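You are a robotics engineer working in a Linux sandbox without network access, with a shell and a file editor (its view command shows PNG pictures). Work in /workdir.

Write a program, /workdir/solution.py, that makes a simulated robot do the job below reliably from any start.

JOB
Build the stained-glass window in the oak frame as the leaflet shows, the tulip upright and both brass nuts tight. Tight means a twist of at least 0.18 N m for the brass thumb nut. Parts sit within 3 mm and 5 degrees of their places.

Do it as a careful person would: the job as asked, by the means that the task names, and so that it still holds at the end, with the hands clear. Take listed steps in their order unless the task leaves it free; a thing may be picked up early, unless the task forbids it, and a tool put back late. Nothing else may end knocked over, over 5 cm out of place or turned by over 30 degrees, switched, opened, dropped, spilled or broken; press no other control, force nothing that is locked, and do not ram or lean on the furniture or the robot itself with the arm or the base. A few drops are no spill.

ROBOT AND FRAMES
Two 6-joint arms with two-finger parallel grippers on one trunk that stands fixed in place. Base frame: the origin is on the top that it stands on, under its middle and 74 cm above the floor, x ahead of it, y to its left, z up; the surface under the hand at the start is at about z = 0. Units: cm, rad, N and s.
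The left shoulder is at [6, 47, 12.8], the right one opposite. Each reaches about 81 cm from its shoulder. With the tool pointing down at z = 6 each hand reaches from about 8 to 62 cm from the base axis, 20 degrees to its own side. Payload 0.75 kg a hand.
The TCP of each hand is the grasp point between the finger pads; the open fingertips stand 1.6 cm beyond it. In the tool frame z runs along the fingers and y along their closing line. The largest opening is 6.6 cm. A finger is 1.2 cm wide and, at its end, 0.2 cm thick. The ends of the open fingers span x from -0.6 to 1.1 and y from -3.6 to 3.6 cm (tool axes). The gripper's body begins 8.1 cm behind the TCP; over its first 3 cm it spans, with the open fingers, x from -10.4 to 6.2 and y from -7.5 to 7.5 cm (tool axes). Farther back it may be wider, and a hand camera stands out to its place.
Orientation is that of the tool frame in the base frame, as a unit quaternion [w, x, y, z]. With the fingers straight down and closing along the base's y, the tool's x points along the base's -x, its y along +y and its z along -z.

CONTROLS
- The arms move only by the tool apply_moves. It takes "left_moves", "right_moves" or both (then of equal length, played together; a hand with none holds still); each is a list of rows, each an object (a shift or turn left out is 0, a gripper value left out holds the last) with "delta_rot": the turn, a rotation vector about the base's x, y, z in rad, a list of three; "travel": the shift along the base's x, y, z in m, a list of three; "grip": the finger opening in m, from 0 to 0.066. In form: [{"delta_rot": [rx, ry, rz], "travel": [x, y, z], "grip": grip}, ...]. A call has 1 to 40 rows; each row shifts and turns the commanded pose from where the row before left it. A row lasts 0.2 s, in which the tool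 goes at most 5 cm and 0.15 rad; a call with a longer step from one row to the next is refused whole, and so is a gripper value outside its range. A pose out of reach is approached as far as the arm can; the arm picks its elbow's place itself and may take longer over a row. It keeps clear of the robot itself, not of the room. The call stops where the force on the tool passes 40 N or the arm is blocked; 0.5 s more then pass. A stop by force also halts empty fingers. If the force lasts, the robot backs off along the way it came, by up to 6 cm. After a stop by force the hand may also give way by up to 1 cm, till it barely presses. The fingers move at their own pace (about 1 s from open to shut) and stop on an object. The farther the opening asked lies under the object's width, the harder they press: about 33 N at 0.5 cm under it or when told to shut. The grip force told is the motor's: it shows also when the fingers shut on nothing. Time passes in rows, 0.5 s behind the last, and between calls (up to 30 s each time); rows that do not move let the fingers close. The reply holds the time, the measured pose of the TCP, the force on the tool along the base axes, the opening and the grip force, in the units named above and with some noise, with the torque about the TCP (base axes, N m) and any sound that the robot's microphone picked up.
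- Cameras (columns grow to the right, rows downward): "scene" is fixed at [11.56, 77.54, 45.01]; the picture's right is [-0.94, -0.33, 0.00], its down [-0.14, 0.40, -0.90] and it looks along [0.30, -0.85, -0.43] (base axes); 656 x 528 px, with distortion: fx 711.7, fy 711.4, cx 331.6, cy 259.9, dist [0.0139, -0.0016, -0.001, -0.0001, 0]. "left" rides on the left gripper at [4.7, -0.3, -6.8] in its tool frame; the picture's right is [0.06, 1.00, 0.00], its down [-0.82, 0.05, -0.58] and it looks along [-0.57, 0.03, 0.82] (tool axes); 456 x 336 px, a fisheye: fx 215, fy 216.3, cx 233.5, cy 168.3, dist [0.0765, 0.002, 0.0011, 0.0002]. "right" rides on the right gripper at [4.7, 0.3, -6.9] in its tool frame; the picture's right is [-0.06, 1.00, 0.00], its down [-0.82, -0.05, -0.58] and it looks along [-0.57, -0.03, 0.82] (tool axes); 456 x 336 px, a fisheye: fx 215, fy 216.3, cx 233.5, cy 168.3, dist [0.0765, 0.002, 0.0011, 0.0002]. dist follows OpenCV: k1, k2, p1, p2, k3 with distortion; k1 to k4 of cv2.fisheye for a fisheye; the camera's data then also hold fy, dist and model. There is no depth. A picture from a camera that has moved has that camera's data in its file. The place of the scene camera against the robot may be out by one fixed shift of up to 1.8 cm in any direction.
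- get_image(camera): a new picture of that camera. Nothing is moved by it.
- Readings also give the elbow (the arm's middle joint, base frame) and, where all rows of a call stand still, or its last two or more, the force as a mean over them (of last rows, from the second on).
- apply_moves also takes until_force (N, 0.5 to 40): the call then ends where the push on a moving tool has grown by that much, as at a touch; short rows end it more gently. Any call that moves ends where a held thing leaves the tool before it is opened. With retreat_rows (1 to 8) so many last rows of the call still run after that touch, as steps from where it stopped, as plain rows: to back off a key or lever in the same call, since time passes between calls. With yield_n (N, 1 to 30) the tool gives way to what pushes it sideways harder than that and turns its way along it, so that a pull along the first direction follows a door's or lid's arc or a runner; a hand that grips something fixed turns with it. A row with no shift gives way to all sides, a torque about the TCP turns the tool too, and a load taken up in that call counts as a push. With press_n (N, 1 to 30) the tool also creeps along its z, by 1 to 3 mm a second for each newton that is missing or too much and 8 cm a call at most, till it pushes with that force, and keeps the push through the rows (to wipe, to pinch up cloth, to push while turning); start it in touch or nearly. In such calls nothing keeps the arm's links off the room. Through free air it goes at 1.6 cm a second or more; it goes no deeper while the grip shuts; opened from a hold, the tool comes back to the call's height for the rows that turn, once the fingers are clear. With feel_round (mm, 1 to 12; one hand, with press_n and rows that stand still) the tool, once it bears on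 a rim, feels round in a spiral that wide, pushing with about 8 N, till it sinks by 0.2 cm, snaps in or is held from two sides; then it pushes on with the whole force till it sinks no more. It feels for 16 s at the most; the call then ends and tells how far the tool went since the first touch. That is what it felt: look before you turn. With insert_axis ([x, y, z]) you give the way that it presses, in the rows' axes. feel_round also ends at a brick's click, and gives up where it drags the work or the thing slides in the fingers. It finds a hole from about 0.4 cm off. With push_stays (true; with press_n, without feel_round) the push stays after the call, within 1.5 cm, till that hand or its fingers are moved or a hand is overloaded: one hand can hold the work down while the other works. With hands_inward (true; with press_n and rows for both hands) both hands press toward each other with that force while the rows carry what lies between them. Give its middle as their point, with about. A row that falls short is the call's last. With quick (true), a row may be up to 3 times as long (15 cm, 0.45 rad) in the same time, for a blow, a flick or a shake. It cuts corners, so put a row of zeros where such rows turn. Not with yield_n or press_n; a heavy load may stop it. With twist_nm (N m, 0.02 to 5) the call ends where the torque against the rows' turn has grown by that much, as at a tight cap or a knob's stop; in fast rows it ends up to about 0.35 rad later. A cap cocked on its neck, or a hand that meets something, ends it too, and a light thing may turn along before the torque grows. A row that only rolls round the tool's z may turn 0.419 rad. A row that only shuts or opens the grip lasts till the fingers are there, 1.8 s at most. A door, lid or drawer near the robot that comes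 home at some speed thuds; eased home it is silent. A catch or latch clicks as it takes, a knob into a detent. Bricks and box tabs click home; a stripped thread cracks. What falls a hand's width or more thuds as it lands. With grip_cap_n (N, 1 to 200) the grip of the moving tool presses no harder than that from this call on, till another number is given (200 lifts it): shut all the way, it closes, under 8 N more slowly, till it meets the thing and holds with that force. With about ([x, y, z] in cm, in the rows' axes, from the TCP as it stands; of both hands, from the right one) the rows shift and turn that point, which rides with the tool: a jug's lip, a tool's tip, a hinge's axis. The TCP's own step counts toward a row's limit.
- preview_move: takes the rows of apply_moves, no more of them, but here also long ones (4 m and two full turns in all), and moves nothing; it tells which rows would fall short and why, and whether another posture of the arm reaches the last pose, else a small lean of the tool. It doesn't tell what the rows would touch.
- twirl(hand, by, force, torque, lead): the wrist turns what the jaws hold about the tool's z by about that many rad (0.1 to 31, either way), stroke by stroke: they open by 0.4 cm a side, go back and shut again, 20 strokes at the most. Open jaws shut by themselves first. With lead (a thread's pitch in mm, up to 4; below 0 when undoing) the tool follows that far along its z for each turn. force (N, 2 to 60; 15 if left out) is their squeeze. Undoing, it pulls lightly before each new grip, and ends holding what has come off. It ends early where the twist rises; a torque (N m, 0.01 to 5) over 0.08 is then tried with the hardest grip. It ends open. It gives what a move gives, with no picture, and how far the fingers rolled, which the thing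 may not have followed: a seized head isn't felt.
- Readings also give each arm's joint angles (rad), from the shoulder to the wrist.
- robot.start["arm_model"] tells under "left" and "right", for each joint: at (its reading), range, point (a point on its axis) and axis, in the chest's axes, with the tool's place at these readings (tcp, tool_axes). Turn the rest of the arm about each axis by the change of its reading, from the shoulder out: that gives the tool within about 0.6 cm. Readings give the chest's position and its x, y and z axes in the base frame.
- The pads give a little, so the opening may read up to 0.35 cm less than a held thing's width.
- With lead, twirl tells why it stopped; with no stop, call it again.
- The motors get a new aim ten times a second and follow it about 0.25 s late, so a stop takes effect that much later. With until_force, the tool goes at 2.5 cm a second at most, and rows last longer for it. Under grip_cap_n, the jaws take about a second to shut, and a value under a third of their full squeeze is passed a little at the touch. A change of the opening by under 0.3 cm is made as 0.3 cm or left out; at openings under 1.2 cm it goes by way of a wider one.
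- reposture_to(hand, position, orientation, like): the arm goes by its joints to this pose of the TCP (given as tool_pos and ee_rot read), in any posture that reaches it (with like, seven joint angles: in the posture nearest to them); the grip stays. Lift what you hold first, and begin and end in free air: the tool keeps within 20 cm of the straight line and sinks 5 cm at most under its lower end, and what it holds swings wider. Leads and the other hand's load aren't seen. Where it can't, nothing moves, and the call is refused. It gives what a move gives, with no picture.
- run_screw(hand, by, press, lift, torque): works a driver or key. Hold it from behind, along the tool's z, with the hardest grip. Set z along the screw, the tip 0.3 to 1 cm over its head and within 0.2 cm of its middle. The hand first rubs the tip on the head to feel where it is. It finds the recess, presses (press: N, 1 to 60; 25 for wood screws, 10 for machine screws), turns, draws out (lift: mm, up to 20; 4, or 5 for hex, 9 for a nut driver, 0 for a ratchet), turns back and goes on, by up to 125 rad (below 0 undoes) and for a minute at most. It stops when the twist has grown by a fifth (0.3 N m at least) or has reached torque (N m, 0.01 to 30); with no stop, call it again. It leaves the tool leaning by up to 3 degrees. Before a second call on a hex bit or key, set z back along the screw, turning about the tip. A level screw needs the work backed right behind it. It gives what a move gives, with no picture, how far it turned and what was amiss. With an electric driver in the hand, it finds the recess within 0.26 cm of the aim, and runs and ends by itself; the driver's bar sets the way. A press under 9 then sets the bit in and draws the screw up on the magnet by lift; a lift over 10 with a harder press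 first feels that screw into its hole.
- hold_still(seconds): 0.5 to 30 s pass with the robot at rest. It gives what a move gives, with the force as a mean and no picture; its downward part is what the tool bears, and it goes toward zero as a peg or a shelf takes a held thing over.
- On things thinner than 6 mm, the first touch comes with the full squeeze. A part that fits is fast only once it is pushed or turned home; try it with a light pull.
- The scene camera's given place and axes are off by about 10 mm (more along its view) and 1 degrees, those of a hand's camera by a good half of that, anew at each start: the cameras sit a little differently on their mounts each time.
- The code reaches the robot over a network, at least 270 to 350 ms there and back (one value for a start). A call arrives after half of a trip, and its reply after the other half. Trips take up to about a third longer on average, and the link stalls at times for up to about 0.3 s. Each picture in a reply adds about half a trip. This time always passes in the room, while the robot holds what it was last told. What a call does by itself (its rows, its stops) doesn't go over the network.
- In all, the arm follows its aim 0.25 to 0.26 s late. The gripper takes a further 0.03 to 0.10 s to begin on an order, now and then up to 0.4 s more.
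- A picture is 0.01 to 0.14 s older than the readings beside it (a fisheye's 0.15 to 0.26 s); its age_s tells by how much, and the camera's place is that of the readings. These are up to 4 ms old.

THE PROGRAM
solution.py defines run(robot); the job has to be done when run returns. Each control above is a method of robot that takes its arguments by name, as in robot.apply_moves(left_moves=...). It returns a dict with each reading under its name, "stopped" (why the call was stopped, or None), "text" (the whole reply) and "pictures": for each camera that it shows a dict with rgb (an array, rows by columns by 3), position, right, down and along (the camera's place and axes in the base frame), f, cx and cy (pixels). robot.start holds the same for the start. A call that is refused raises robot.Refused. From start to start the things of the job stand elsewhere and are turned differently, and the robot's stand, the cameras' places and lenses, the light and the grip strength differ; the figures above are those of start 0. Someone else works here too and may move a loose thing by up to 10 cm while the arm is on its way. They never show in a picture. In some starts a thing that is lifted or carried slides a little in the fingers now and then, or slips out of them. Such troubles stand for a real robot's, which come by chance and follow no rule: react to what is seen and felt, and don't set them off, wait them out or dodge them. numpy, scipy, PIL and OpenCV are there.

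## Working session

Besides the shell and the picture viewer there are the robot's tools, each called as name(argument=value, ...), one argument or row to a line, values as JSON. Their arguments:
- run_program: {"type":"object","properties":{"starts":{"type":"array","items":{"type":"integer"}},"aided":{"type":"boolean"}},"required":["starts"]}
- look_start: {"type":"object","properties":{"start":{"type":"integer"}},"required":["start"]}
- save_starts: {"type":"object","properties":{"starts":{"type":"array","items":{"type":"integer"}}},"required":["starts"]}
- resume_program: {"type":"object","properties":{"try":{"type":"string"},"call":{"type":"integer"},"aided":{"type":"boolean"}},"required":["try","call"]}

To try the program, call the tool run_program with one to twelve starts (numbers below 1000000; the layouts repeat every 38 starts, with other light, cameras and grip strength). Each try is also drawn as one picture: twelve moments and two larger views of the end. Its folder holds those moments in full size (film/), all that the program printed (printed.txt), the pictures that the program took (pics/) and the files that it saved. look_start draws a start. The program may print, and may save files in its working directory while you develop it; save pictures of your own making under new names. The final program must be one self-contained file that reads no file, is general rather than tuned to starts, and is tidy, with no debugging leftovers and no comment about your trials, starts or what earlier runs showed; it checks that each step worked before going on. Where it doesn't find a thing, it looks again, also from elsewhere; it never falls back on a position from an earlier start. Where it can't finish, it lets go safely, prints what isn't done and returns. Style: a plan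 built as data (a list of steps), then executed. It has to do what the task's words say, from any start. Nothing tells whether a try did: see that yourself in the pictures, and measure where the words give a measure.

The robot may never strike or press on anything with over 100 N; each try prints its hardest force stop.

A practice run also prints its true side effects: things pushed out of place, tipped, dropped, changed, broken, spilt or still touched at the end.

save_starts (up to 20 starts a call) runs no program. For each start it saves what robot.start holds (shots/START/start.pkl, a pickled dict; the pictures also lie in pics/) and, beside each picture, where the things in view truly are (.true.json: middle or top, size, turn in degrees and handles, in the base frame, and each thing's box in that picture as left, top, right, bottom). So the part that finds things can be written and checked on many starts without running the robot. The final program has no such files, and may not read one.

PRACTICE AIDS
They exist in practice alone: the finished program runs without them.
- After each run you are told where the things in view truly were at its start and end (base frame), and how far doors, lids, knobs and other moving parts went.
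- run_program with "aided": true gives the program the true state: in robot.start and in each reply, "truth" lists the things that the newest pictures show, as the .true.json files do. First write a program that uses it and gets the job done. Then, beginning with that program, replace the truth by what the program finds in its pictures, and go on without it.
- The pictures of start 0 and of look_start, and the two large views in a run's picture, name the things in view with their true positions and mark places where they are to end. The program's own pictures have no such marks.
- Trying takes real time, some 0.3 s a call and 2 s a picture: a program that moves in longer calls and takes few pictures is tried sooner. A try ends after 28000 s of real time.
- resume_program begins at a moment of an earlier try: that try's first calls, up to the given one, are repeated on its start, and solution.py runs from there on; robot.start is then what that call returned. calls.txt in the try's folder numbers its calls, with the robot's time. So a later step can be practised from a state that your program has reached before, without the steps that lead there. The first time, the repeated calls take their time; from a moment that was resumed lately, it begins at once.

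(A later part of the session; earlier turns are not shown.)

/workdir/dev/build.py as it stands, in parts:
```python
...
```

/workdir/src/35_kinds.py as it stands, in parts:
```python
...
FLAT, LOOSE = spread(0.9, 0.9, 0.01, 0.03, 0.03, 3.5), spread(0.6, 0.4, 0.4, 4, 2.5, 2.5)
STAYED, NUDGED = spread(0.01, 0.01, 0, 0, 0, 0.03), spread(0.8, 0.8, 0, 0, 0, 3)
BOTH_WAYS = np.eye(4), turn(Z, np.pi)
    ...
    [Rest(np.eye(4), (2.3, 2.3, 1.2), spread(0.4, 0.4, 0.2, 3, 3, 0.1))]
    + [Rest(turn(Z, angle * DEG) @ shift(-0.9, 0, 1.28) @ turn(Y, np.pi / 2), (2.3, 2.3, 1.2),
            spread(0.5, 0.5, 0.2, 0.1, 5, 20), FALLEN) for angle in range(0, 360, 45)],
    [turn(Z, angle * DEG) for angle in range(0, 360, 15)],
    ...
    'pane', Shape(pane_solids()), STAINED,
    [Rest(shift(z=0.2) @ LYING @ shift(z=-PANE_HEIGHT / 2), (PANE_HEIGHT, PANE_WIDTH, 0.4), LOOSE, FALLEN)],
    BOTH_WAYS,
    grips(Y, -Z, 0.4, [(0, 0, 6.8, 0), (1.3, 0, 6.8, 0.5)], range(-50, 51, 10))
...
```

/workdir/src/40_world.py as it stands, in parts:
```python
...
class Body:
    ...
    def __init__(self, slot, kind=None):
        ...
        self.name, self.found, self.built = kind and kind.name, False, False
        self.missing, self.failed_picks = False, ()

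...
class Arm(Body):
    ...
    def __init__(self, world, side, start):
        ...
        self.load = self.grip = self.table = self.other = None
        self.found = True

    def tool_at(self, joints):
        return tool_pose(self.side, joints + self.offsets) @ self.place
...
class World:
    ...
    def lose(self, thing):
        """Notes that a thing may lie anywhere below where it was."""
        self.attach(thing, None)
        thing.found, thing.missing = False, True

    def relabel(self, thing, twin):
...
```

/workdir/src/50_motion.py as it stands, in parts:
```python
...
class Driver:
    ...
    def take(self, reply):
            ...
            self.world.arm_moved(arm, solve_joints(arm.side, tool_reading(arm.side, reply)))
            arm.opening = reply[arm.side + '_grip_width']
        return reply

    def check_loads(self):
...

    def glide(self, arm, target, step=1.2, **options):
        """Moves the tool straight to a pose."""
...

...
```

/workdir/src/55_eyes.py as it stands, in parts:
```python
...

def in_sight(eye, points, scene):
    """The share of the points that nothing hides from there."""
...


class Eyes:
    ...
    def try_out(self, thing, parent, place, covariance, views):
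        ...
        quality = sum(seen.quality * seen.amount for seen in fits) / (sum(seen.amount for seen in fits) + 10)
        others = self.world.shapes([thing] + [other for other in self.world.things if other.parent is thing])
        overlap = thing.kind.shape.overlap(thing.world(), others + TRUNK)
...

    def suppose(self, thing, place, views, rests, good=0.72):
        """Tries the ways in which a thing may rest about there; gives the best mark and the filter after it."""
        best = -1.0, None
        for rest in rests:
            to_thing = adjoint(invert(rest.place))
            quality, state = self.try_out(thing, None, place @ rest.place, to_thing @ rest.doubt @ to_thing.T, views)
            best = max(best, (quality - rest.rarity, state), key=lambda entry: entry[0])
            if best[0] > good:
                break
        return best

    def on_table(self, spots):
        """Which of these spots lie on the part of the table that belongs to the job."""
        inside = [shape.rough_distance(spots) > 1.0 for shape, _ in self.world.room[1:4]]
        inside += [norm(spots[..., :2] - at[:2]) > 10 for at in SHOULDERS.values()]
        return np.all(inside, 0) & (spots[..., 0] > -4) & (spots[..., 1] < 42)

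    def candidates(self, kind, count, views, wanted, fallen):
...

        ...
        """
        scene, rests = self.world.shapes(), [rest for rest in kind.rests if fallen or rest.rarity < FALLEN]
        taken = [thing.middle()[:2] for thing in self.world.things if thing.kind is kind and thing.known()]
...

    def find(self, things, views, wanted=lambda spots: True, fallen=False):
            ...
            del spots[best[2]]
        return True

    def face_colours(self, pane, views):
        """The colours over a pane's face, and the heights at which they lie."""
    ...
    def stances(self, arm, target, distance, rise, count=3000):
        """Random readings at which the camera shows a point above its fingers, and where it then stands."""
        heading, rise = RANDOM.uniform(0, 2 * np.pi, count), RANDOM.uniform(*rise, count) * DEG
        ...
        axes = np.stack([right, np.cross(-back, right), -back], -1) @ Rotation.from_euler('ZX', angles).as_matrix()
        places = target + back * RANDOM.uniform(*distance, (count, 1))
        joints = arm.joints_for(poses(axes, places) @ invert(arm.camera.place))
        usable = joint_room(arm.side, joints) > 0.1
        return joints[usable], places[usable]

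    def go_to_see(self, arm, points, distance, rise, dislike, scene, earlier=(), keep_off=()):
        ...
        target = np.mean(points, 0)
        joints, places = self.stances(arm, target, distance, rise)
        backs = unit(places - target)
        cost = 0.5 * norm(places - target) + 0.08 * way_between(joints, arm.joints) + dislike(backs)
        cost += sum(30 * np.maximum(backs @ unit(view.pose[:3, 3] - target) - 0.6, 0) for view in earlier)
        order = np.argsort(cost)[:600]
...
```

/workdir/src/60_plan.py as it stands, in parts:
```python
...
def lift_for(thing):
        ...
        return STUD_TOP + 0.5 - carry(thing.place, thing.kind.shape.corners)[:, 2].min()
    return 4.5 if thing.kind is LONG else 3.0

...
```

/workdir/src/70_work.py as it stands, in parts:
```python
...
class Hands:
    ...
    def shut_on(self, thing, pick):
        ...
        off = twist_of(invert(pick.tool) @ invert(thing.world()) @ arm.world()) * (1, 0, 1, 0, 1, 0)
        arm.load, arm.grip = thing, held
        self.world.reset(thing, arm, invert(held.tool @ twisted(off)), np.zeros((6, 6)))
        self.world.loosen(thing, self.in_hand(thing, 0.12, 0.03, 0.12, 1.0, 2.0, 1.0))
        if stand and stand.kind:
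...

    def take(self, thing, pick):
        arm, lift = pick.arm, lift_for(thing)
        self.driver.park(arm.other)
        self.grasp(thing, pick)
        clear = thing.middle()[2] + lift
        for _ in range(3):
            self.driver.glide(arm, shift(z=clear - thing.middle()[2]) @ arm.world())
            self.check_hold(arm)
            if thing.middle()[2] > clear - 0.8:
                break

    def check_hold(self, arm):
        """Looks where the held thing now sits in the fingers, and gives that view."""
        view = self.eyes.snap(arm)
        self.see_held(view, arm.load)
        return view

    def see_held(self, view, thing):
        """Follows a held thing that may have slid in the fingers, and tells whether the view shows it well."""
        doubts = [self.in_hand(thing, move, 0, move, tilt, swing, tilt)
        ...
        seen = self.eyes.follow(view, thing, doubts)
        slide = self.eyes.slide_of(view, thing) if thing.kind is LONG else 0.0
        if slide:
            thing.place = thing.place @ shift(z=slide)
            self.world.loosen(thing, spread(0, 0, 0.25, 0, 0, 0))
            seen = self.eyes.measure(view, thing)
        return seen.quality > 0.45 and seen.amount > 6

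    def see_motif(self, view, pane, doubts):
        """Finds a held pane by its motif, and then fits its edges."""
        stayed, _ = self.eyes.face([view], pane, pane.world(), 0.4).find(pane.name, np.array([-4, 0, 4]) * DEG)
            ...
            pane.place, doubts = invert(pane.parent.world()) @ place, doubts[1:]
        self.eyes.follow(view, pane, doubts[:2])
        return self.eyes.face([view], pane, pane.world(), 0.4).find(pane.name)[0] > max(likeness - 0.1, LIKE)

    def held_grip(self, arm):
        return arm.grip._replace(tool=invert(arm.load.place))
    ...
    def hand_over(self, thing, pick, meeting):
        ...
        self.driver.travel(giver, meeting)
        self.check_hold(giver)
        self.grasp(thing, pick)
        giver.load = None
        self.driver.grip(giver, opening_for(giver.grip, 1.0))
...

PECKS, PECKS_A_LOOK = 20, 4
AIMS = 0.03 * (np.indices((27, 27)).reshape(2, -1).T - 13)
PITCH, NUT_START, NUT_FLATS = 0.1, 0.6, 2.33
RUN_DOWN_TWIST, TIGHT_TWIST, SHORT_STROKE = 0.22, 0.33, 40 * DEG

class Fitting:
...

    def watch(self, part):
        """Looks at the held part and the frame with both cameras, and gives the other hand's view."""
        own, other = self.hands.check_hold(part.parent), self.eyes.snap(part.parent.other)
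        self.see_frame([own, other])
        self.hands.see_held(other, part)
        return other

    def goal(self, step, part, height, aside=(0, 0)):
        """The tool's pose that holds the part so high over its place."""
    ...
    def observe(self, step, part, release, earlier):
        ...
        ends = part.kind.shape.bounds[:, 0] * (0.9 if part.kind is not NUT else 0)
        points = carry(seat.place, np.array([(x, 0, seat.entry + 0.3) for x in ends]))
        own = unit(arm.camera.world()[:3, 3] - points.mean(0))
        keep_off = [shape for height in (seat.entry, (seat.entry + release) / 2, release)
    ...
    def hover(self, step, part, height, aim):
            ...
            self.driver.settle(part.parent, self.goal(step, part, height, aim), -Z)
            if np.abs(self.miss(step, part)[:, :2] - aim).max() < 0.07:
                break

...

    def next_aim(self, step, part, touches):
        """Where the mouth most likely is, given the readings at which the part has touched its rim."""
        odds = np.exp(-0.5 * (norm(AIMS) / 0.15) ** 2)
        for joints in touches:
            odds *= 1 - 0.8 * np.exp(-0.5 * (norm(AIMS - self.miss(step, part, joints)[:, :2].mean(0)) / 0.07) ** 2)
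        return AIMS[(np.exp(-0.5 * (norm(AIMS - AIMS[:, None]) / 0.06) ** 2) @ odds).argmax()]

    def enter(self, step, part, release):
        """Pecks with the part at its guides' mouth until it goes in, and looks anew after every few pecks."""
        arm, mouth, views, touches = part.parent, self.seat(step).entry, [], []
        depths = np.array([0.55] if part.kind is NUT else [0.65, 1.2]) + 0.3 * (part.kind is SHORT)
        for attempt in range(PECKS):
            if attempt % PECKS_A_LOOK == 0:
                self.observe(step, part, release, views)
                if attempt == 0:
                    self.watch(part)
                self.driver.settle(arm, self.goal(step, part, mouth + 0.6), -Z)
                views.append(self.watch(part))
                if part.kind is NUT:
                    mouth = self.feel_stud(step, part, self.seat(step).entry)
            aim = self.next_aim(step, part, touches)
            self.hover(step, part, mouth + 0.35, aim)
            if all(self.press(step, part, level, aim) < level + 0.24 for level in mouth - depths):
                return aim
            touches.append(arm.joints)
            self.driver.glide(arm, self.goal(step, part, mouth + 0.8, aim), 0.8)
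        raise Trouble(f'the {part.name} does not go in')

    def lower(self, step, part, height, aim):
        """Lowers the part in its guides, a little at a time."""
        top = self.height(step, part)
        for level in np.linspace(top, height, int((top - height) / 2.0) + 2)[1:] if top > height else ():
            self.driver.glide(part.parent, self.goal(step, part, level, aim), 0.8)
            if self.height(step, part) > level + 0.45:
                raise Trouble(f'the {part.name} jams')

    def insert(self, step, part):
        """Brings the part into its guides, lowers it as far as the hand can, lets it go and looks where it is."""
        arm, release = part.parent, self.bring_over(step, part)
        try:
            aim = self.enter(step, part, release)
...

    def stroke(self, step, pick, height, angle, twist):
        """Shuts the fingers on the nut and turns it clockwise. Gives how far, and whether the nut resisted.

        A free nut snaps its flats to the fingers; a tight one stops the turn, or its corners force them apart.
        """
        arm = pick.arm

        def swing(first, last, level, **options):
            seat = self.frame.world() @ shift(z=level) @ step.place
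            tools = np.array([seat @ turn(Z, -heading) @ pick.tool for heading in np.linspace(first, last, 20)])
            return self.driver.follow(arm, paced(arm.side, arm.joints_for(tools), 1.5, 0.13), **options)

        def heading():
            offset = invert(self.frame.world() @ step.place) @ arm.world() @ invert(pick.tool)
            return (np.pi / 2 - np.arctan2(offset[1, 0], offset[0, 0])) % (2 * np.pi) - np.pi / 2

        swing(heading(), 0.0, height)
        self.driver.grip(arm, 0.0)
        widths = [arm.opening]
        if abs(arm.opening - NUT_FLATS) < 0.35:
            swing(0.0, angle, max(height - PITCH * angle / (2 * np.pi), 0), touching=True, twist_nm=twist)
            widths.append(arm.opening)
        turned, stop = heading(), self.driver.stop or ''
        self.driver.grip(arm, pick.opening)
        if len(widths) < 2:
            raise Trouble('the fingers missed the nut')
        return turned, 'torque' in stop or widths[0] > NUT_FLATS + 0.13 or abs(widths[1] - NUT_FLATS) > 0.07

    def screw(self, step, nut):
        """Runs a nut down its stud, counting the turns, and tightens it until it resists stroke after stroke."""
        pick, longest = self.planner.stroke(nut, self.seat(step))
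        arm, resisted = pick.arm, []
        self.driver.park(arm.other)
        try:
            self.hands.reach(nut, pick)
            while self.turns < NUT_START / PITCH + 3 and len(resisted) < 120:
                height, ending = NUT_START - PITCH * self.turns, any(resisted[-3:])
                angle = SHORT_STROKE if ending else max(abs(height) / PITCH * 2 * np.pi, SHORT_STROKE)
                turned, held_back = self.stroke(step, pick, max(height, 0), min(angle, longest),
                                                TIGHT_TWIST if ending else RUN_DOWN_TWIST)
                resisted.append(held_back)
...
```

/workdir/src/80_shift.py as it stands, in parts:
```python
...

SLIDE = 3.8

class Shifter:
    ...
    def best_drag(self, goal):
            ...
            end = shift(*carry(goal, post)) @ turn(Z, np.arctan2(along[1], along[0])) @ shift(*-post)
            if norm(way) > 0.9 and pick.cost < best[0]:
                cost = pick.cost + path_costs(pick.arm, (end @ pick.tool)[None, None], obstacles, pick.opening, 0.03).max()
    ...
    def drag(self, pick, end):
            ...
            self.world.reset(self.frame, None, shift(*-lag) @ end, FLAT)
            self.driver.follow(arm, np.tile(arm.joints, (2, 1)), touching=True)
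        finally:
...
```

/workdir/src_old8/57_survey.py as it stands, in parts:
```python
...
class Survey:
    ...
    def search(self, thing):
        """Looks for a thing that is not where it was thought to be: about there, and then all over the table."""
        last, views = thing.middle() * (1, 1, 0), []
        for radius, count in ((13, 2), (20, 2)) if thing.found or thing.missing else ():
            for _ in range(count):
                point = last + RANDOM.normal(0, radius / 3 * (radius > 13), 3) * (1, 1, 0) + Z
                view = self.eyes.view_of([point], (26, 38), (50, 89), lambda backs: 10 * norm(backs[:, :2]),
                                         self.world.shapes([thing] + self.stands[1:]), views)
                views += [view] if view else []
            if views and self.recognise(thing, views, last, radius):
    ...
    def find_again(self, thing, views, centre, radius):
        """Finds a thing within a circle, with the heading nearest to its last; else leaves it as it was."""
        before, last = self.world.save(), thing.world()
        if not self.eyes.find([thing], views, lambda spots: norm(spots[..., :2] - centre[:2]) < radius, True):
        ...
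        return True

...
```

```bash
cd /workdir; cat > tmp/e3.py <<'E'
import sys;sys.path.insert(0,'/workdir/dev')
from sub import sub
def between(f,a,b,new):
    s=open(f).read();i=s.index(a);j=s.index(b,i) if b else len(s);open(f,'w').write(s[:i]+new+s[j:])
# ---- world
sub('src/40_world.py','self.missing, self.failed_picks = False, ()','self.missing, self.failed_picks, self.home = False, (), None')
sub('src/40_world.py','''        self.found = True

    def tool_at''','''        self.found, self.push = True, 0.0

    def tool_at''')
sub('src/40_world.py','''        """Notes that a thing may lie anywhere below where it was."""
        self.attach(thing, None)
        thing.found, thing.missing = False, True
''','''        """Notes that a thing may lie anywhere below where it was; right over its stand, it may be back in that."""
        self.attach(thing, None)
        if thing.home and norm((thing.home[0].world() @ thing.home[1] - thing.place)[:2] @ np.r_[thing.kind.shape.middle, 1]) < 4:
            self.reset(thing, *thing.home, NUDGED)
        thing.found, thing.missing = False, True
''')
# ---- driver
sub('src/50_motion.py','''            arm.opening = reply[arm.side + '_grip_width']
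''','''            arm.opening = reply[arm.side + '_grip_width']
            arm.push = reply.get(arm.side + '_mean force', reply[arm.side + '_ft_force'])[2]
''')
sub('src/50_motion.py','''    def glide(''','''    def relax(self, arm):
        """Takes the strain off an arm that bears on something."""
        self.follow(arm, np.tile(arm.joints, (2, 1)), touching=True)

    def glide(''')
sub('src/80_shift.py','self.driver.follow(arm, np.tile(arm.joints, (2, 1)), touching=True)','self.driver.relax(arm)')
sub('src/80_shift.py','SLIDE = 3.8','SLIDE = 4.1')
sub('src/80_shift.py','norm(way) > 0.9','norm(way) > 0.7')
sub('src/60_plan.py','return 4.5 if thing.kind is LONG else 3.0','return 4.5 if thing.kind is LONG else 3.8 if thing.kind is PANE else 3.0')
# ---- kinds
sub('src/35_kinds.py','''    + [Rest(turn(Z, angle * DEG) @ shift(-0.9, 0, 1.28) @ turn(Y, np.pi / 2), (2.3, 2.3, 1.2),
            spread(0.5, 0.5, 0.2, 0.1, 5, 20), FALLEN) for angle in range(0, 360, 45)],''',
'''    + [Rest(turn(Z, angle * DEG) @ shift(-0.8, 0, height) @ turn(Y, tilt * DEG), (2.3, 2.3, 1.2),
            spread(0.5, 0.5, 0.2, 0.1, 5, 20), FALLEN) for tilt, height in ((119, 1.68), (90, 1.2)) for angle in range(0, 360, 45)],''')
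sub('src/35_kinds.py','''    [Rest(shift(z=0.2) @ LYING @ shift(z=-PANE_HEIGHT / 2), (PANE_HEIGHT, PANE_WIDTH, 0.4), LOOSE, FALLEN)],
''','''    [Rest(shift(z=0.2) @ LYING @ shift(z=-PANE_HEIGHT / 2), (PANE_HEIGHT, PANE_WIDTH, 0.4), LOOSE, FALLEN)],
''')
sub('src/35_kinds.py','''STAYED, NUDGED =''','''PROPPED = spread(0.6, 0.6, 0.6, 6, 6, 4)
STAYED, NUDGED =''')
# ---- eyes
sub('src/55_eyes.py','''def in_sight(''','''def propped(shape, place, scene):
    """The pose that a thing takes if it is let down there onto the table and onto the low things on it."""
    middle, points, zenith = carry(place, shape.middle), carry(place, shape.rim), np.r_[place[:2, 3], 300.0]
    rays = unit(points * (1, 1, 0) - zenith)
    depth = zenith[2] / -rays[:, 2]
    for other, at in scene:
        which, hit, _ = other.cast(carry(invert(at), zenith), rays @ at[:3, :3], depth)
        depth[which] = hit
    ground = zenith[2] + depth * rays[:, 2]
    slopes = 0.02 * (np.indices((41, 41)).reshape(2, -1).T - 20)
    lifts = (np.where(ground < 4, ground, 0) - points[:, 2] - slopes @ (points - middle)[:, :2].T).max(1)
    best = (lifts + 0.5 * norm(slopes)).argmin()
    return shift(*middle + lifts[best] * Z) @ turn(np.cross(np.r_[slopes[best], 0], Z), 1.0) @ shift(*-middle) @ place


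def in_sight(''')
sub('src/55_eyes.py','''        others = self.world.shapes([thing] + [other''','''        if thing.kind is PANE:
            quality = 0.4 * quality + 0.6 * self.face(views, thing, thing.world(), 0.2).find(thing.name)[0]
        others = self.world.shapes([thing] + [other''')
between('src/55_eyes.py','    def suppose(','    def on_table','''    def suppose(self, thing, place, views, rests, good=0.72):
        """Tries the ways in which a thing may rest about there; gives the best mark and the filter after it."""
        best, guesses = (-1.0, None), [(place @ rest.place, rest, rest.doubt) for rest in rests]
        for guess, rest, _ in guesses[:] if rests[-1].rarity == FALLEN and thing.kind is not NUT else ():
            leaning = propped(thing.kind.shape, guess, self.world.shapes([thing]))
            if np.abs(carry(leaning, thing.kind.shape.corners) - carry(guess, thing.kind.shape.corners)).max() > 0.4:
                guesses.append((leaning, rest, PROPPED))
        for guess, rest, doubt in guesses:
            to_thing = adjoint(invert(rest.place))
            quality, state = self.try_out(thing, None, guess, to_thing @ doubt @ to_thing.T, views)
            best = max(best, (quality - rest.rarity, state), key=lambda entry: entry[0])
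            if best[0] > good:
                break
        return best

''')
sub('src/55_eyes.py','''        scene, rests = self.world.shapes(), [rest for rest in kind.rests if fallen or rest.rarity < FALLEN]''',
'''        scene, rests = self.world.shapes(), [rest for rest in kind.rests if fallen or rest.rarity < FALLEN]''')
sub('src/55_eyes.py','''    def face_colours(''','''    def find_pane(self, pane, views, centre, radius):
        """Looks by its motif for a pane that lies within a circle, and tells whether it was found."""
        finds = [self.face(views, pane, shift(*centre[:2], height) @ PANE.rests[0].place, radius)
                 .find(pane.name, np.arange(0, 360, 10) * DEG) for height in np.arange(0, BASE_TOP, 1.1)]
        place, best = max(finds, key=lambda find: find[0])[1], (LIKE, None)
        leaning = propped(PANE.shape, place, self.world.shapes([pane]))
        for guess, doubt in ((leaning, spread(0.3, 0.1, 0.3, 2, 4, 2)), (place, spread(0.4, 0.7, 0.4, 12, 4, 12))):
            middle = adjoint(shift(z=PANE_HEIGHT / 2))
            quality, state = self.try_out(pane, None, guess, middle @ doubt @ middle.T, views)
            best = max(best, (quality - FALLEN * (guess is place), state), key=lambda entry: entry[0])
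        if best[1]:
            self.world.restore(best[1])
        return bool(best[1])

    def face_colours(''')
sub('src/55_eyes.py','''        """Random readings at which the camera shows a point above its fingers, and where it then stands."""''',
'''        """Random readings at which the camera shows a point above its fingers, and its poses there."""''')
sub('src/55_eyes.py','''        places = target + back * RANDOM.uniform(*distance, (count, 1))
        joints = arm.joints_for(poses(axes, places) @ invert(arm.camera.place))
        usable = joint_room(arm.side, joints) > 0.1
        return joints[usable], places[usable]''','''        cameras = poses(axes, target + back * RANDOM.uniform(*distance, (count, 1)))
        joints = arm.joints_for(cameras @ invert(arm.camera.place))
        usable = joint_room(arm.side, joints) > 0.1
        return joints[usable], cameras[usable]''')
sub('src/55_eyes.py','''        joints, places = self.stances(arm, target, distance, rise)
        backs = unit(places - target)
        cost = 0.5 * norm(places - target) + 0.08 * way_between(joints, arm.joints) + dislike(backs)
''','''        joints, cameras = self.stances(arm, target, distance, rise)
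        places, sights = cameras[:, :3, 3], unit(carry(invert(cameras), np.array(points)))
        backs = unit(places - target)
        cost = 0.5 * norm(places - target) + 0.08 * way_between(joints, arm.joints) + dislike(backs)
        cost += 10 * (np.abs(sights[..., 1] + 0.3) > 0.28).mean(1)
''')
# ---- survey
sub('src/57_survey.py','''        before, last = self.world.save(), thing.world()
''','''        if thing.kind is PANE:
            return self.eyes.find_pane(thing, views, *((centre, radius) if radius < 30 else (np.array([30, -8]), 48)))
        before, last = self.world.save(), thing.world()
''')
sub('src/57_survey.py','''        if thing.kind is PANE:
            set_upright(self.world, thing, *self.eyes.face_colours(thing, views))
        return True''','''        return True''')
sub('src/57_survey.py','''            quality, state = self.eyes.try_out(thing, thing.parent, thing.place, spread(0.2, 0.1, 0.1, 1.5, 1.5, 1.5), views)
''','''            place = thing.place
            if thing.kind is PANE:
                likeness, seen = self.eyes.face(views, thing, thing.world(), 3.0).find(thing.name, np.arange(-180, 180, 5) * DEG)
                place = invert(thing.parent.world()) @ seen if likeness > LIKE else place
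            quality, state = self.eyes.try_out(thing, thing.parent, place, spread(0.2, 0.1, 0.1, 1.5, 2.5, 1.5), views)
''')
sub('src/57_survey.py','''        last, views = thing.middle() * (1, 1, 0), []
''','''        last, views = thing.middle() * (1, 1, 0), []
        facing = thing.world()[:3, 1] * (thing.kind is PANE and thing.parent is not None)
''')
sub('src/57_survey.py','''                view = self.eyes.view_of([point], (26, 38), (50, 89), lambda backs: 10 * norm(backs[:, :2]),
''','''                view = self.eyes.view_of([point], (26, 38), (50, 89),
                                         lambda backs: 10 * norm(backs[:, :2]) - 25 * np.abs(backs @ facing),
''')
# ---- hands
sub('src/70_work.py','''        arm.load, arm.grip = thing, held
''','''        arm.load, arm.grip = thing, held
        thing.home = (stand, thing.place) if stand and stand.kind else None
''')
between('src/70_work.py','    def take(self, thing, pick):','    def check_hold','''    def take(self, thing, pick):
        """Takes a thing and lifts it free; if it does not come, the hand lets it be."""
        arm, stand = pick.arm, thing.parent
        self.driver.park(arm.other)
        clear = thing.middle()[2] + lift_for(thing)
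        self.grasp(thing, pick)
        for _ in range(3):
            self.driver.glide(arm, shift(z=clear - thing.middle()[2]) @ arm.world())
            self.check_hold(arm)
            if thing.middle()[2] > clear - 0.8:
                return
        if thing.middle()[2] < clear - 1.6:
            self.driver.relax(arm)
            self.let_go(arm, stand)
            thing.failed_picks, thing.missing = thing.failed_picks + (arm.world(),), True
            self.back_off(arm)
            raise Trouble(f'the {thing.name} does not come free')

''')
sub('src/70_work.py','if thing.kind is LONG else 0.0\n','if thing.kind is LONG and seen.quality > 0.45 else 0.0\n')
sub('src/70_work.py','''        self.eyes.follow(view, pane, doubts[:2])
''','''        self.eyes.follow(view, pane, doubts[:2], 0.3 if likeness > LIKE else 0.45)
''')
sub('src/70_work.py','''    def held_grip(''','''    def require_unmoved(self, thing, place):
        """Makes sure that a held thing still sits in the fingers about as it did."""
        slid = twist_of(shift(*-PAD) @ thing.place @ invert(place) @ shift(*PAD))
        if norm(slid[:3]) > 0.7 or norm(slid[3:]) > 8 * DEG:
            raise Trouble(f'the {thing.name} has slid in the fingers')

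    def inspect(self, pane):
        """Looks at a held pane with the other hand's camera, for its own sees it only edge on."""
        arm, place, views = pane.parent, pane.place, []
        points = carry(pane.world(), PANE.shape.middle + 0.6 * (PANE.shape.corners - PANE.shape.middle))
        for _ in range(2):
            self.eyes.go_to_see(arm.other, points, (16, 32), (-20, 85), lambda backs: -25 * np.abs(backs @ pane.world()[:3, 1]),
                                self.world.shapes([pane]), views)
            views.append(self.eyes.snap(arm.other))
            if self.see_held(views[-1], pane):
                break
        self.require_unmoved(pane, place)

    def held_grip(''')
sub('src/70_work.py','''        self.check_hold(giver)
        self.grasp(thing, pick)
''','''        place = thing.place
        self.check_hold(giver)
        self.require_unmoved(thing, place)
        if thing.kind is PANE and giver.grip.width < 1:
            self.inspect(thing)
        self.grasp(thing, pick)
''')
# ---- fitting
sub('src/70_work.py','PECKS, PECKS_A_LOOK = 20, 4','LOOKS, PECKS_A_LOOK = 6, 4\nFREE_PUSH, TOUCH_PUSH = 7.0, 7.5')
sub('src/70_work.py','''RUN_DOWN_TWIST, TIGHT_TWIST, SHORT_STROKE = 0.22, 0.33, 40 * DEG''','''RUN_DOWN_TWIST, TIGHT_TWIST = 0.22, 0.33''')
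between('src/70_work.py','    def watch(','    def goal(','''    def watch(self, part):
        """Looks at the held part and the frame with both cameras; gives the other's view and whether it shows the part."""
        own, other = self.hands.check_hold(part.parent), self.eyes.snap(part.parent.other)
        self.see_frame([own, other])
        return other, self.hands.see_held(other, part)

''')
sub('src/70_work.py','''        points = carry(seat.place, np.array([(x, 0, seat.entry + 0.3) for x in ends]))
''','''        spots = [(x, 0, 0.3) for x in ends] + [(0, 0, 5.5)] * (part.kind is PANE)
        points = carry(shift(z=seat.entry) @ seat.place, np.array(spots))
''')
sub('src/70_work.py','''            if np.abs(self.miss(step, part)[:, :2] - aim).max() < 0.07:
''','''            if np.abs(self.miss(step, part)[:, :2] - aim).max() < 0.07 or part.parent.push > FREE_PUSH + TOUCH_PUSH:
''')
between('src/70_work.py','    def next_aim(','    def insert(','''    def next_aim(self, step, part, touches):
        """Where the mouth most likely is, given the readings at which the part did not go in, each with its weight."""
        odds = np.exp(-0.5 * (norm(AIMS) / 0.15) ** 2)
        for joints, weight in touches:
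            odds *= 1 - weight * np.exp(-0.5 * (norm(AIMS - self.miss(step, part, joints)[:, :2].mean(0)) / 0.07) ** 2)
        return AIMS[(np.exp(-0.5 * (norm(AIMS - AIMS[:, None]) / 0.06) ** 2) @ odds).argmax()]

    def goes_in(self, step, part, mouth, aim, touch):
        """Lowers the part into the mouth. Tells whether it sank without a touch, and is then seen to be inside."""
        levels = mouth - np.array([0.55] if part.kind is NUT else [0.65, 1.2]) - 0.3 * (part.kind is SHORT)
        if not all(self.press(step, part, level, aim) < level + 0.24 and part.parent.push < touch for level in levels):
            return False
        self.watch(part)
        *aside, height = self.miss(step, part).mean(0)
        return height < levels[-1] + 0.6 and np.abs(aside).max() < 0.55

    def enter(self, step, part, release):
        """Pecks with the part at its guides' mouth until it goes in, and looks anew after every few pecks."""
        arm, held, views, touches = part.parent, part.place, [], []
        for look in range(LOOKS):
            mouth = self.seat(step).entry
            self.observe(step, part, release, views)
            view, seen = self.watch(part)
            views.append(view)
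            self.hands.require_unmoved(part, held)
            if not seen and look < LOOKS / 2:
                continue
            self.driver.settle(arm, self.goal(step, part, mouth + 0.6), -Z)
            touch = min(arm.push, FREE_PUSH) + TOUCH_PUSH
            self.watch(part)
            if part.kind is NUT:
                mouth = self.feel_stud(step, part, mouth)
            for _ in range(PECKS_A_LOOK):
                aim = self.next_aim(step, part, touches)
                self.hover(step, part, mouth + 0.35, aim)
                over = arm.joints
                if arm.push > touch:
                    mouth += 0.4
                elif self.goes_in(step, part, mouth, aim, touch):
                    return aim
                else:
                    touches += [(over, 0.7), (arm.joints, 0.35)]
                self.driver.glide(arm, self.goal(step, part, mouth + 0.8, aim), 0.8)
        raise Trouble(f'the {part.name} does not go in')

    def lower(self, step, part, height, aim):
        """Lowers the part in its guides a little at a time; if the hand is held up near the end, that will do."""
        top, seat = self.height(step, part), self.seat(step)
        for level in np.linspace(top, height, int((top - height) / 2.0) + 2)[1:] if top > height else ():
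            self.driver.glide(part.parent, self.goal(step, part, level, aim), 0.8)
            if self.height(step, part) > max(seat.drop, 1.2, level + 0.45):
                raise Trouble(f'the {part.name} jams')
            if self.height(step, part) > level + 0.45:
                return self.driver.relax(part.parent)

''')
between('src/70_work.py','    def stroke(self, step, pick',None,'''    def stroke(self, step, pick, height, angle, twist):
        """Shuts the fingers on the nut and turns it clockwise. Gives how far, and whether it came to that twist."""
        arm = pick.arm

        def swing(first, last, level, **options):
            seat = self.frame.world() @ shift(z=level) @ step.place
            tools = np.array([seat @ turn(Z, -heading) @ pick.tool for heading in np.linspace(first, last, 20)])
            return self.driver.follow(arm, paced(arm.side, arm.joints_for(tools), 1.5, 0.13), **options)

        def heading():
            offset = invert(self.frame.world() @ step.place) @ arm.world() @ invert(pick.tool)
            return (np.pi / 2 - np.arctan2(offset[1, 0], offset[0, 0])) % (2 * np.pi) - np.pi / 2

        swing(heading(), 0.0, height)
        self.driver.grip(arm, 0.0)
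        gripped = abs(arm.opening - NUT_FLATS) < 0.35
        if gripped:
            swing(0.0, angle, max(height - PITCH * angle / (2 * np.pi), 0), touching=True, twist_nm=twist)
        turned, stop = heading(), self.driver.stop or ''
        self.driver.grip(arm, pick.opening)
        if not gripped:
            raise Trouble('the fingers missed the nut')
        return turned, 'torque' in stop

    def screw(self, step, nut):
        """Runs a nut down its stud, counting the turns, and tightens it until it stops stroke after stroke."""
        pick, angle = self.planner.stroke(nut, self.seat(step))
        arm, stops = pick.arm, []
        self.driver.park(arm.other)
        try:
            self.hands.reach(nut, pick)
            while sum(stops[-5:]) < (3 if self.turns > 0.8 * NUT_START / PITCH else 5):
                if self.turns > NUT_START / PITCH + 3 or len(stops) > 100:
                    self.turns = 0.7 * NUT_START / PITCH
                    raise Trouble('the nut does not get tight')
                turned, stopped = self.stroke(step, pick, max(NUT_START - PITCH * self.turns, 0), angle,
                                              TIGHT_TWIST if any(stops[-1:]) else RUN_DOWN_TWIST)
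                stops.append(stopped)
                self.turns += turned / (2 * np.pi)
                nut.place = shift(z=max(NUT_START - PITCH * self.turns, 0)) @ step.place
                if len(stops) % 3 == 2:
                    self.see_frame([self.eyes.snap(arm)])
        finally:
            self.hands.back_off(arm)
        self.locate(step, nut, [0.0, NUT_START + 0.1])
''')
E
python3 tmp/e3.py; grep -n "def screw" -A28 src/70_work.py | head -5; for d in runs/021*; do grep -h "stroke" $d/log.txt | grep -B1 -A3 "grew" | cut -c1-170 | sed "s/^/${d: -3} /"; done | head -90
```

```text
422:    def screw(self, step, nut):
423-        """Runs a nut down its stud, counting the turns, and tightens it until it stops stroke after stroke."""
424-        pick, angle = self.planner.stroke(nut, self.seat(step))
425-        arm, stops = pick.arm, []
426-        self.driver.park(arm.other)
420   stroke 764 right lean 40 h 0.26 turned 150.18 False asked 150.0 [2.38, 32.7, 2.33, ''] [(20.8, 62.0)]
420   stroke 768 right lean 40 h 0.22 turned 62.48 True asked 150.0 [2.46, 32.9, 2.32, 'ue grew by the amount asked; t'] [(20.8, 62.0)]
420   stroke 773 right lean 40 h 0.21 turned 20.98 True asked 40.0 [2.5, 32.7, 2.35, 'e grew by the amount asked; th'] [(20.7, 172.0)]
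420   stroke 777 right lean 40 h 0.21 turned 23.31 True asked 40.0 [2.5, 32.8, 2.35, 'e grew by the amount asked; th'] [(20.7, 172.0)]
420   stroke 781 right lean 39 h 0.21 turned 22.58 True asked 40.0 [2.5, 33.0, 2.35, 'e grew by the amount asked; th'] [(20.7, 172.0)]
420   stroke 786 right lean 40 h 0.21 turned 23.6 True asked 40.0 [2.5, 33.6, 2.35, 'e grew by the amount asked; th'] [(20.7, 170.0)]
420   stroke 790 right lean 40 h 0.21 turned 25.17 True asked 40.0 [2.5, 33.1, 2.36, 'e grew by the amount asked; th'] [(20.7, 170.0)]
420   stroke 858 left lean 0 h 0.6 turned 179.74 True asked 180.0 [2.5, 33.3, 2.5, ''] [(20.7, 170.0), (21.3, -37.0)]
420   stroke 862 left lean 0 h 0.59 turned 39.75 True asked 40.0 [2.5, 33.3, 2.5, ''] [(20.7, 170.0), (21.3, -37.0)]
420   stroke 867 left lean 0 h 0.58 turned 39.92 True asked 40.0 [2.5, 32.5, 2.5, ''] [(20.7, 170.0), (21.2, 103.0)]
420 --
420   stroke 923 left lean 0 h 0.14 turned 179.73 False asked 180.0 [2.33, 32.8, 2.33, ''] [(20.7, 170.0), (20.8, 80.0)]
420   stroke 927 left lean 0 h 0.09 turned 132.83 True asked 180.0 [2.33, 33.5, 2.34, 'e grew by the amount asked; th'] [(20.7, 170.0), (20.8, 80.0)]
420   stroke 932 left lean 0 h 0.08 turned 1.21 True asked 40.0 [2.33, 33.1, 2.33, ' grew by the amount asked; the'] [(20.7, 170.0), (20.7, -55.0)]
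420   stroke 936 left lean 0 h 0.08 turned 2.78 True asked 40.0 [2.34, 33.0, 2.33, ' grew by the amount asked; the'] [(20.7, 170.0), (20.7, -55.0)]
420   stroke 940 left lean 0 h 0.08 turned 5.13 True asked 40.0 [2.36, 33.0, 2.34, ' grew by the amount asked; the'] [(20.7, 170.0), (20.7, -55.0)]
420   stroke 945 left lean 0 h 0.08 turned 7.38 True asked 40.0 [2.4, 32.7, 2.34, ' grew by the amount asked; the'] [(20.7, 170.0), (20.7, -61.0)]
420   stroke 949 left lean 0 h 0.08 turned 8.19 True asked 40.0 [2.41, 32.9, 2.33, ' grew by the amount asked; the'] [(20.7, 170.0), (20.7, -61.0)]
423   stroke 782 right lean 1 h 0.15 turned 179.81 False asked 180.0 [2.35, 22.6, 2.35, ''] [(20.8, -162.0)]
423   stroke 786 right lean 1 h 0.1 turned 170.07 True asked 180.0 [2.35, 23.1, 2.35, 'ue grew by the amount asked; t'] [(20.8, -162.0)]
423   stroke 790 right lean 0 h 0.08 turned 39.83 False asked 40.0 [2.45, 23.3, 2.35, ''] [(20.8, -162.0)]
423   stroke 795 right lean 0 h 0.07 turned 40.01 False asked 40.0 [2.35, 23.1, 2.35, ''] [(20.7, -159.0)]
423   stroke 799 right lean 0 h 0.06 turned -0.12 True asked 40.0 [2.35, 22.6, 2.35, 'e grew by the amount asked; th'] [(20.7, -159.0)]
423   stroke 803 right lean 0 h 0.06 turned 0.85 True asked 40.0 [2.35, 23.1, 2.38, 'e grew by the amount asked; th'] [(20.7, -159.0)]
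423   stroke 808 right lean 1 h 0.06 turned 38.21 False asked 40.0 [2.35, 23.3, 2.33, ''] [(20.7, -160.0)]
423   stroke 812 right lean 0 h 0.05 turned 0.11 True asked 40.0 [2.35, 23.0, 2.35, 'e grew by the amount asked; th'] [(20.7, -160.0)]
423   stroke 859 left lean 10 h 0.6 turned 149.76 True asked 150.0 [2.52, 22.7, 2.5, ''] [(21.3, -160.0), (20.7, -160.0)]
423   stroke 863 left lean 10 h 0.59 turned 39.31 True asked 40.0 [2.47, 22.9, 2.47, ''] [(21.3, -160.0), (20.7, -160.0)]
423   stroke 868 left lean 10 h 0.58 turned 39.66 True asked 40.0 [2.47, 22.9, 2.47, ''] [(21.2, 9.0), (20.7, -160.0)]
425   stroke 948 right lean 30 h 0.09 turned 39.7 False asked 40.0 [2.35, 28.8, 2.35, ''] [(20.7, 153.0)]
425   stroke 952 right lean 30 h 0.08 turned 69.93 True asked 160.0 [2.4, 29.0, 2.38, 'ue grew by the amount asked; t'] [(20.7, 153.0)]
425   stroke 957 right lean 30 h 0.08 turned 27.24 True asked 40.0 [2.5, 28.9, 2.4, 'e grew by the amount asked; th'] [(20.7, 38.0)]
425   stroke 961 right lean 29 h 0.08 turned 38.63 True asked 40.0 [2.5, 28.7, 2.5, ''] [(20.7, 38.0)]
425   stroke 1003 left lean 40 h 0.6 turned 79.91 False asked 80.0 [2.33, 28.4, 2.33, ''] [(21.3, 9.0), (20.7, 37.0)]
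425   stroke 1007 left lean 40 h 0.58 turned 79.69 True asked 80.0 [2.42, 29.3, 2.42, ''] [(21.3, 9.0), (20.7, 37.0)]
429   stroke 832 left lean 0 h 0.14 turned 179.46 False asked 180.0 [2.34, 21.8, 2.34, ''] [(20.9, 108.0), (20.8, 164.0)]
429   stroke 836 left lean 1 h 0.09 turned 148.39 True asked 180.0 [2.35, 21.7, 2.37, 'e grew by the amount asked; th'] [(20.9, 108.0), (20.8, 164.0)]
429   stroke 841 left lean 1 h 0.08 turned 18.96 True asked 40.0 [2.49, 22.0, 2.35, ' grew by the amount asked; the'] [(20.9, 108.0), (20.7, 15.0)]
429   stroke 845 left lean 0 h 0.08 turned 19.96 True asked 40.0 [2.51, 22.4, 2.37, ' grew by the amount asked; the'] [(20.9, 108.0), (20.7, 15.0)]
445   stroke 736 right lean 0 h 0.05 turned 179.83 False asked 180.0 [2.34, 30.8, 2.34, ''] [(20.8, -68.0)]
445   stroke 740 right lean 0 h 0.0 turned 34.4 True asked 40.0 [2.32, 30.8, 2.32, 'e grew by the amount asked; th'] [(20.8, -68.0)]
445   stroke 744 right lean 0 h 0 turned 38.54 True asked 40.0 [2.43, 31.1, 2.5, ''] [(20.8, -68.0)]
445   stroke 749 right lean 0 h 0 turned 12.47 True asked 40.0 [2.45, 31.2, 2.34, 'e grew by the amount asked; th'] [(20.7, 55.0)]
446   stroke 661 right lean 0 h 0.05 turned 179.61 False asked 180.0 [2.32, 29.8, 2.32, ''] [(20.8, 30.0)]
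446   stroke 665 right lean 0 h 0.0 turned 25.28 True asked 40.0 [2.35, 29.5, 2.35, 'e grew by the amount asked; th'] [(20.8, 30.0)]
446   stroke 669 right lean 0 h 0 turned 33.68 True asked 40.0 [2.49, 30.2, 2.35, 'e grew by the amount asked; th'] [(20.8, 30.0)]
446   stroke 674 right lean 0 h 0 turned 1.41 True asked 40.0 [2.44, 29.7, 2.46, 'e grew by the amount asked; th'] [(20.7, 176.0)]
446   stroke 717 left lean 0 h 0.6 turned 179.22 False asked 180.0 [2.35, 30.0, 2.35, ''] [(21.3, 76.0), (20.7, 176.0)]
446   stroke 721 left lean 0 h 0.55 turned 179.38 False asked 180.0 [2.35, 30.5, 2.35, ''] [(21.3, 76.0), (20.7, 176.0)]
446   stroke 726 left lean 0 h 0.5 turned 179.47 False asked 180.0 [2.35, 29.9, 2.35, ''] [(21.2, 76.0), (20.7, 176.0)]
446 --
446   stroke 765 left lean 0 h 0.05 turned 179.07 False asked 180.0 [2.35, 30.1, 2.35, ''] [(20.7, -104.0), (20.7, 176.0)]
446   stroke 769 left lean 0 h 0.0 turned 16.11 True asked 40.0 [2.35, 29.6, 2.35, ' grew by the amount asked; the'] [(20.7, -104.0), (20.7, 176.0)]
446   stroke 773 left lean 0 h 0.0 turned 21.9 True asked 40.0 [2.49, 29.9, 2.35, ' grew by the amount asked; the'] [(20.7, -104.0), (20.7, 176.0)]
446   stroke 778 left lean 0 h 0 turned 21.49 True asked 40.0 [2.49, 30.0, 2.35, ' grew by the amount asked; the'] [(20.7, 55.0), (20.7, 176.0)]
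447   stroke 591 right lean 20 h 0.06 turned 129.65 False asked 130.0 [2.4, 32.8, 2.31, ''] [(20.8, 71.0)]
447   stroke 595 right lean 20 h 0.02 turned 3.49 True asked 85.42 [2.38, 33.2, 2.35, 'e grew by the amount asked; th'] [(20.8, 71.0)]
447   stroke 600 right lean 21 h 0.02 turned 9.99 True asked 40.0 [2.31, 33.3, 2.33, 'e grew by the amount asked; th'] [(20.7, 154.0)]
447   stroke 604 right lean 20 h 0.02 turned 13.47 True asked 40.0 [2.44, 33.0, 2.33, 'e grew by the amount asked; th'] [(20.7, 154.0)]
447   stroke 651 left lean 1 h 0.6 turned 180.05 False asked 180.0 [2.44, 32.4, 2.33, ''] [(20.7, 140.0), (21.3, -77.0)]
447   stroke 655 left lean 0 h 0.55 turned 180.05 False asked 180.0 [2.33, 33.3, 2.33, ''] [(20.7, 140.0), (21.3, -77.0)]
447   stroke 660 left lean 0 h 0.5 turned 180.04 False asked 180.0 [2.31, 32.8, 2.31, ''] [(20.7, 140.0), (21.2, -66.0)]
447 --
447   stroke 699 left lean 0 h 0.05 turned 179.7 False asked 180.0 [2.33, 33.2, 2.33, ''] [(20.7, 140.0), (20.8, 115.0)]
447   stroke 703 left lean 0 h 0.0 turned 30.48 True asked 40.0 [2.33, 32.8, 2.33, ' grew by the amount asked; the'] [(20.7, 140.0), (20.8, 115.0)]
447   stroke 707 left lean 0 h 0 turned 0.76 True asked 40.0 [2.46, 32.9, 2.49, ' grew by the amount asked; the'] [(20.7, 140.0), (20.8, 115.0)]
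447   stroke 712 left lean 0 h 0 turned 1.2 True asked 40.0 [2.46, 33.2, 2.49, ' grew by the amount asked; the'] [(20.7, 140.0), (20.7, -96.0)]
```

```bash
cd /workdir && python3 dev/build.py && python3 -m py_compile solution.py && wc -l solution.py src/*.py && ls dev
```

```text
2661 lines
  2661 solution.py
    98 src/10_geometry.py
   193 src/20_shapes.py
   100 src/25_arm.py
   315 src/30_vision.py
   105 src/35_kinds.py
   173 src/40_world.py
   119 src/45_clear.py
   132 src/50_motion.py
   377 src/55_eyes.py
   158 src/57_survey.py
   247 src/60_plan.py
   442 src/70_work.py
    82 src/80_shift.py
   120 src/90_run.py
  5322 total
__pycache__
b1.py
b2.py
b3.py
b4.py
build.py
bundle.py
cal1.py
carve.py
carve2.py
ck.py
col.py
core.py
crop.py
d1.py
d10.py
d11.py
d12.py
d2.py
d3.py
d4.py
d5.py
d6.py
d7.py
d8.py
d9.py
ex.py
f1.py
f2.py
fake.py
fk.py
fr1.py
fr2.py
fr3.py
fr4.py
fz.py
h_1.py
h_2.py
h_3.py
h_4.py
h_5.py
h_6.py
h_m.py
h_s.py
h_survey.py
hard.py
hv.py
hv2.py
hv3.py
id1.py
id2.py
id3.py
id4.py
id5.py
ins.py
insall.sh
insr.py
insv.py
insz.py
lay.py
lay2.py
lay3.py
lg.py
mont.py
obs.py
ov.py
passes.pkl
pv.py
rec.py
reg.py
reg2.py
replay.py
resume.txt
sheet.py
sl.py
sld.py
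sm.py
sub.py
surv.py
t.py
top.py
tq.py
tr.py
tx.py
vis0.py
walls.py
worlds
xl.py
zoom.py
```

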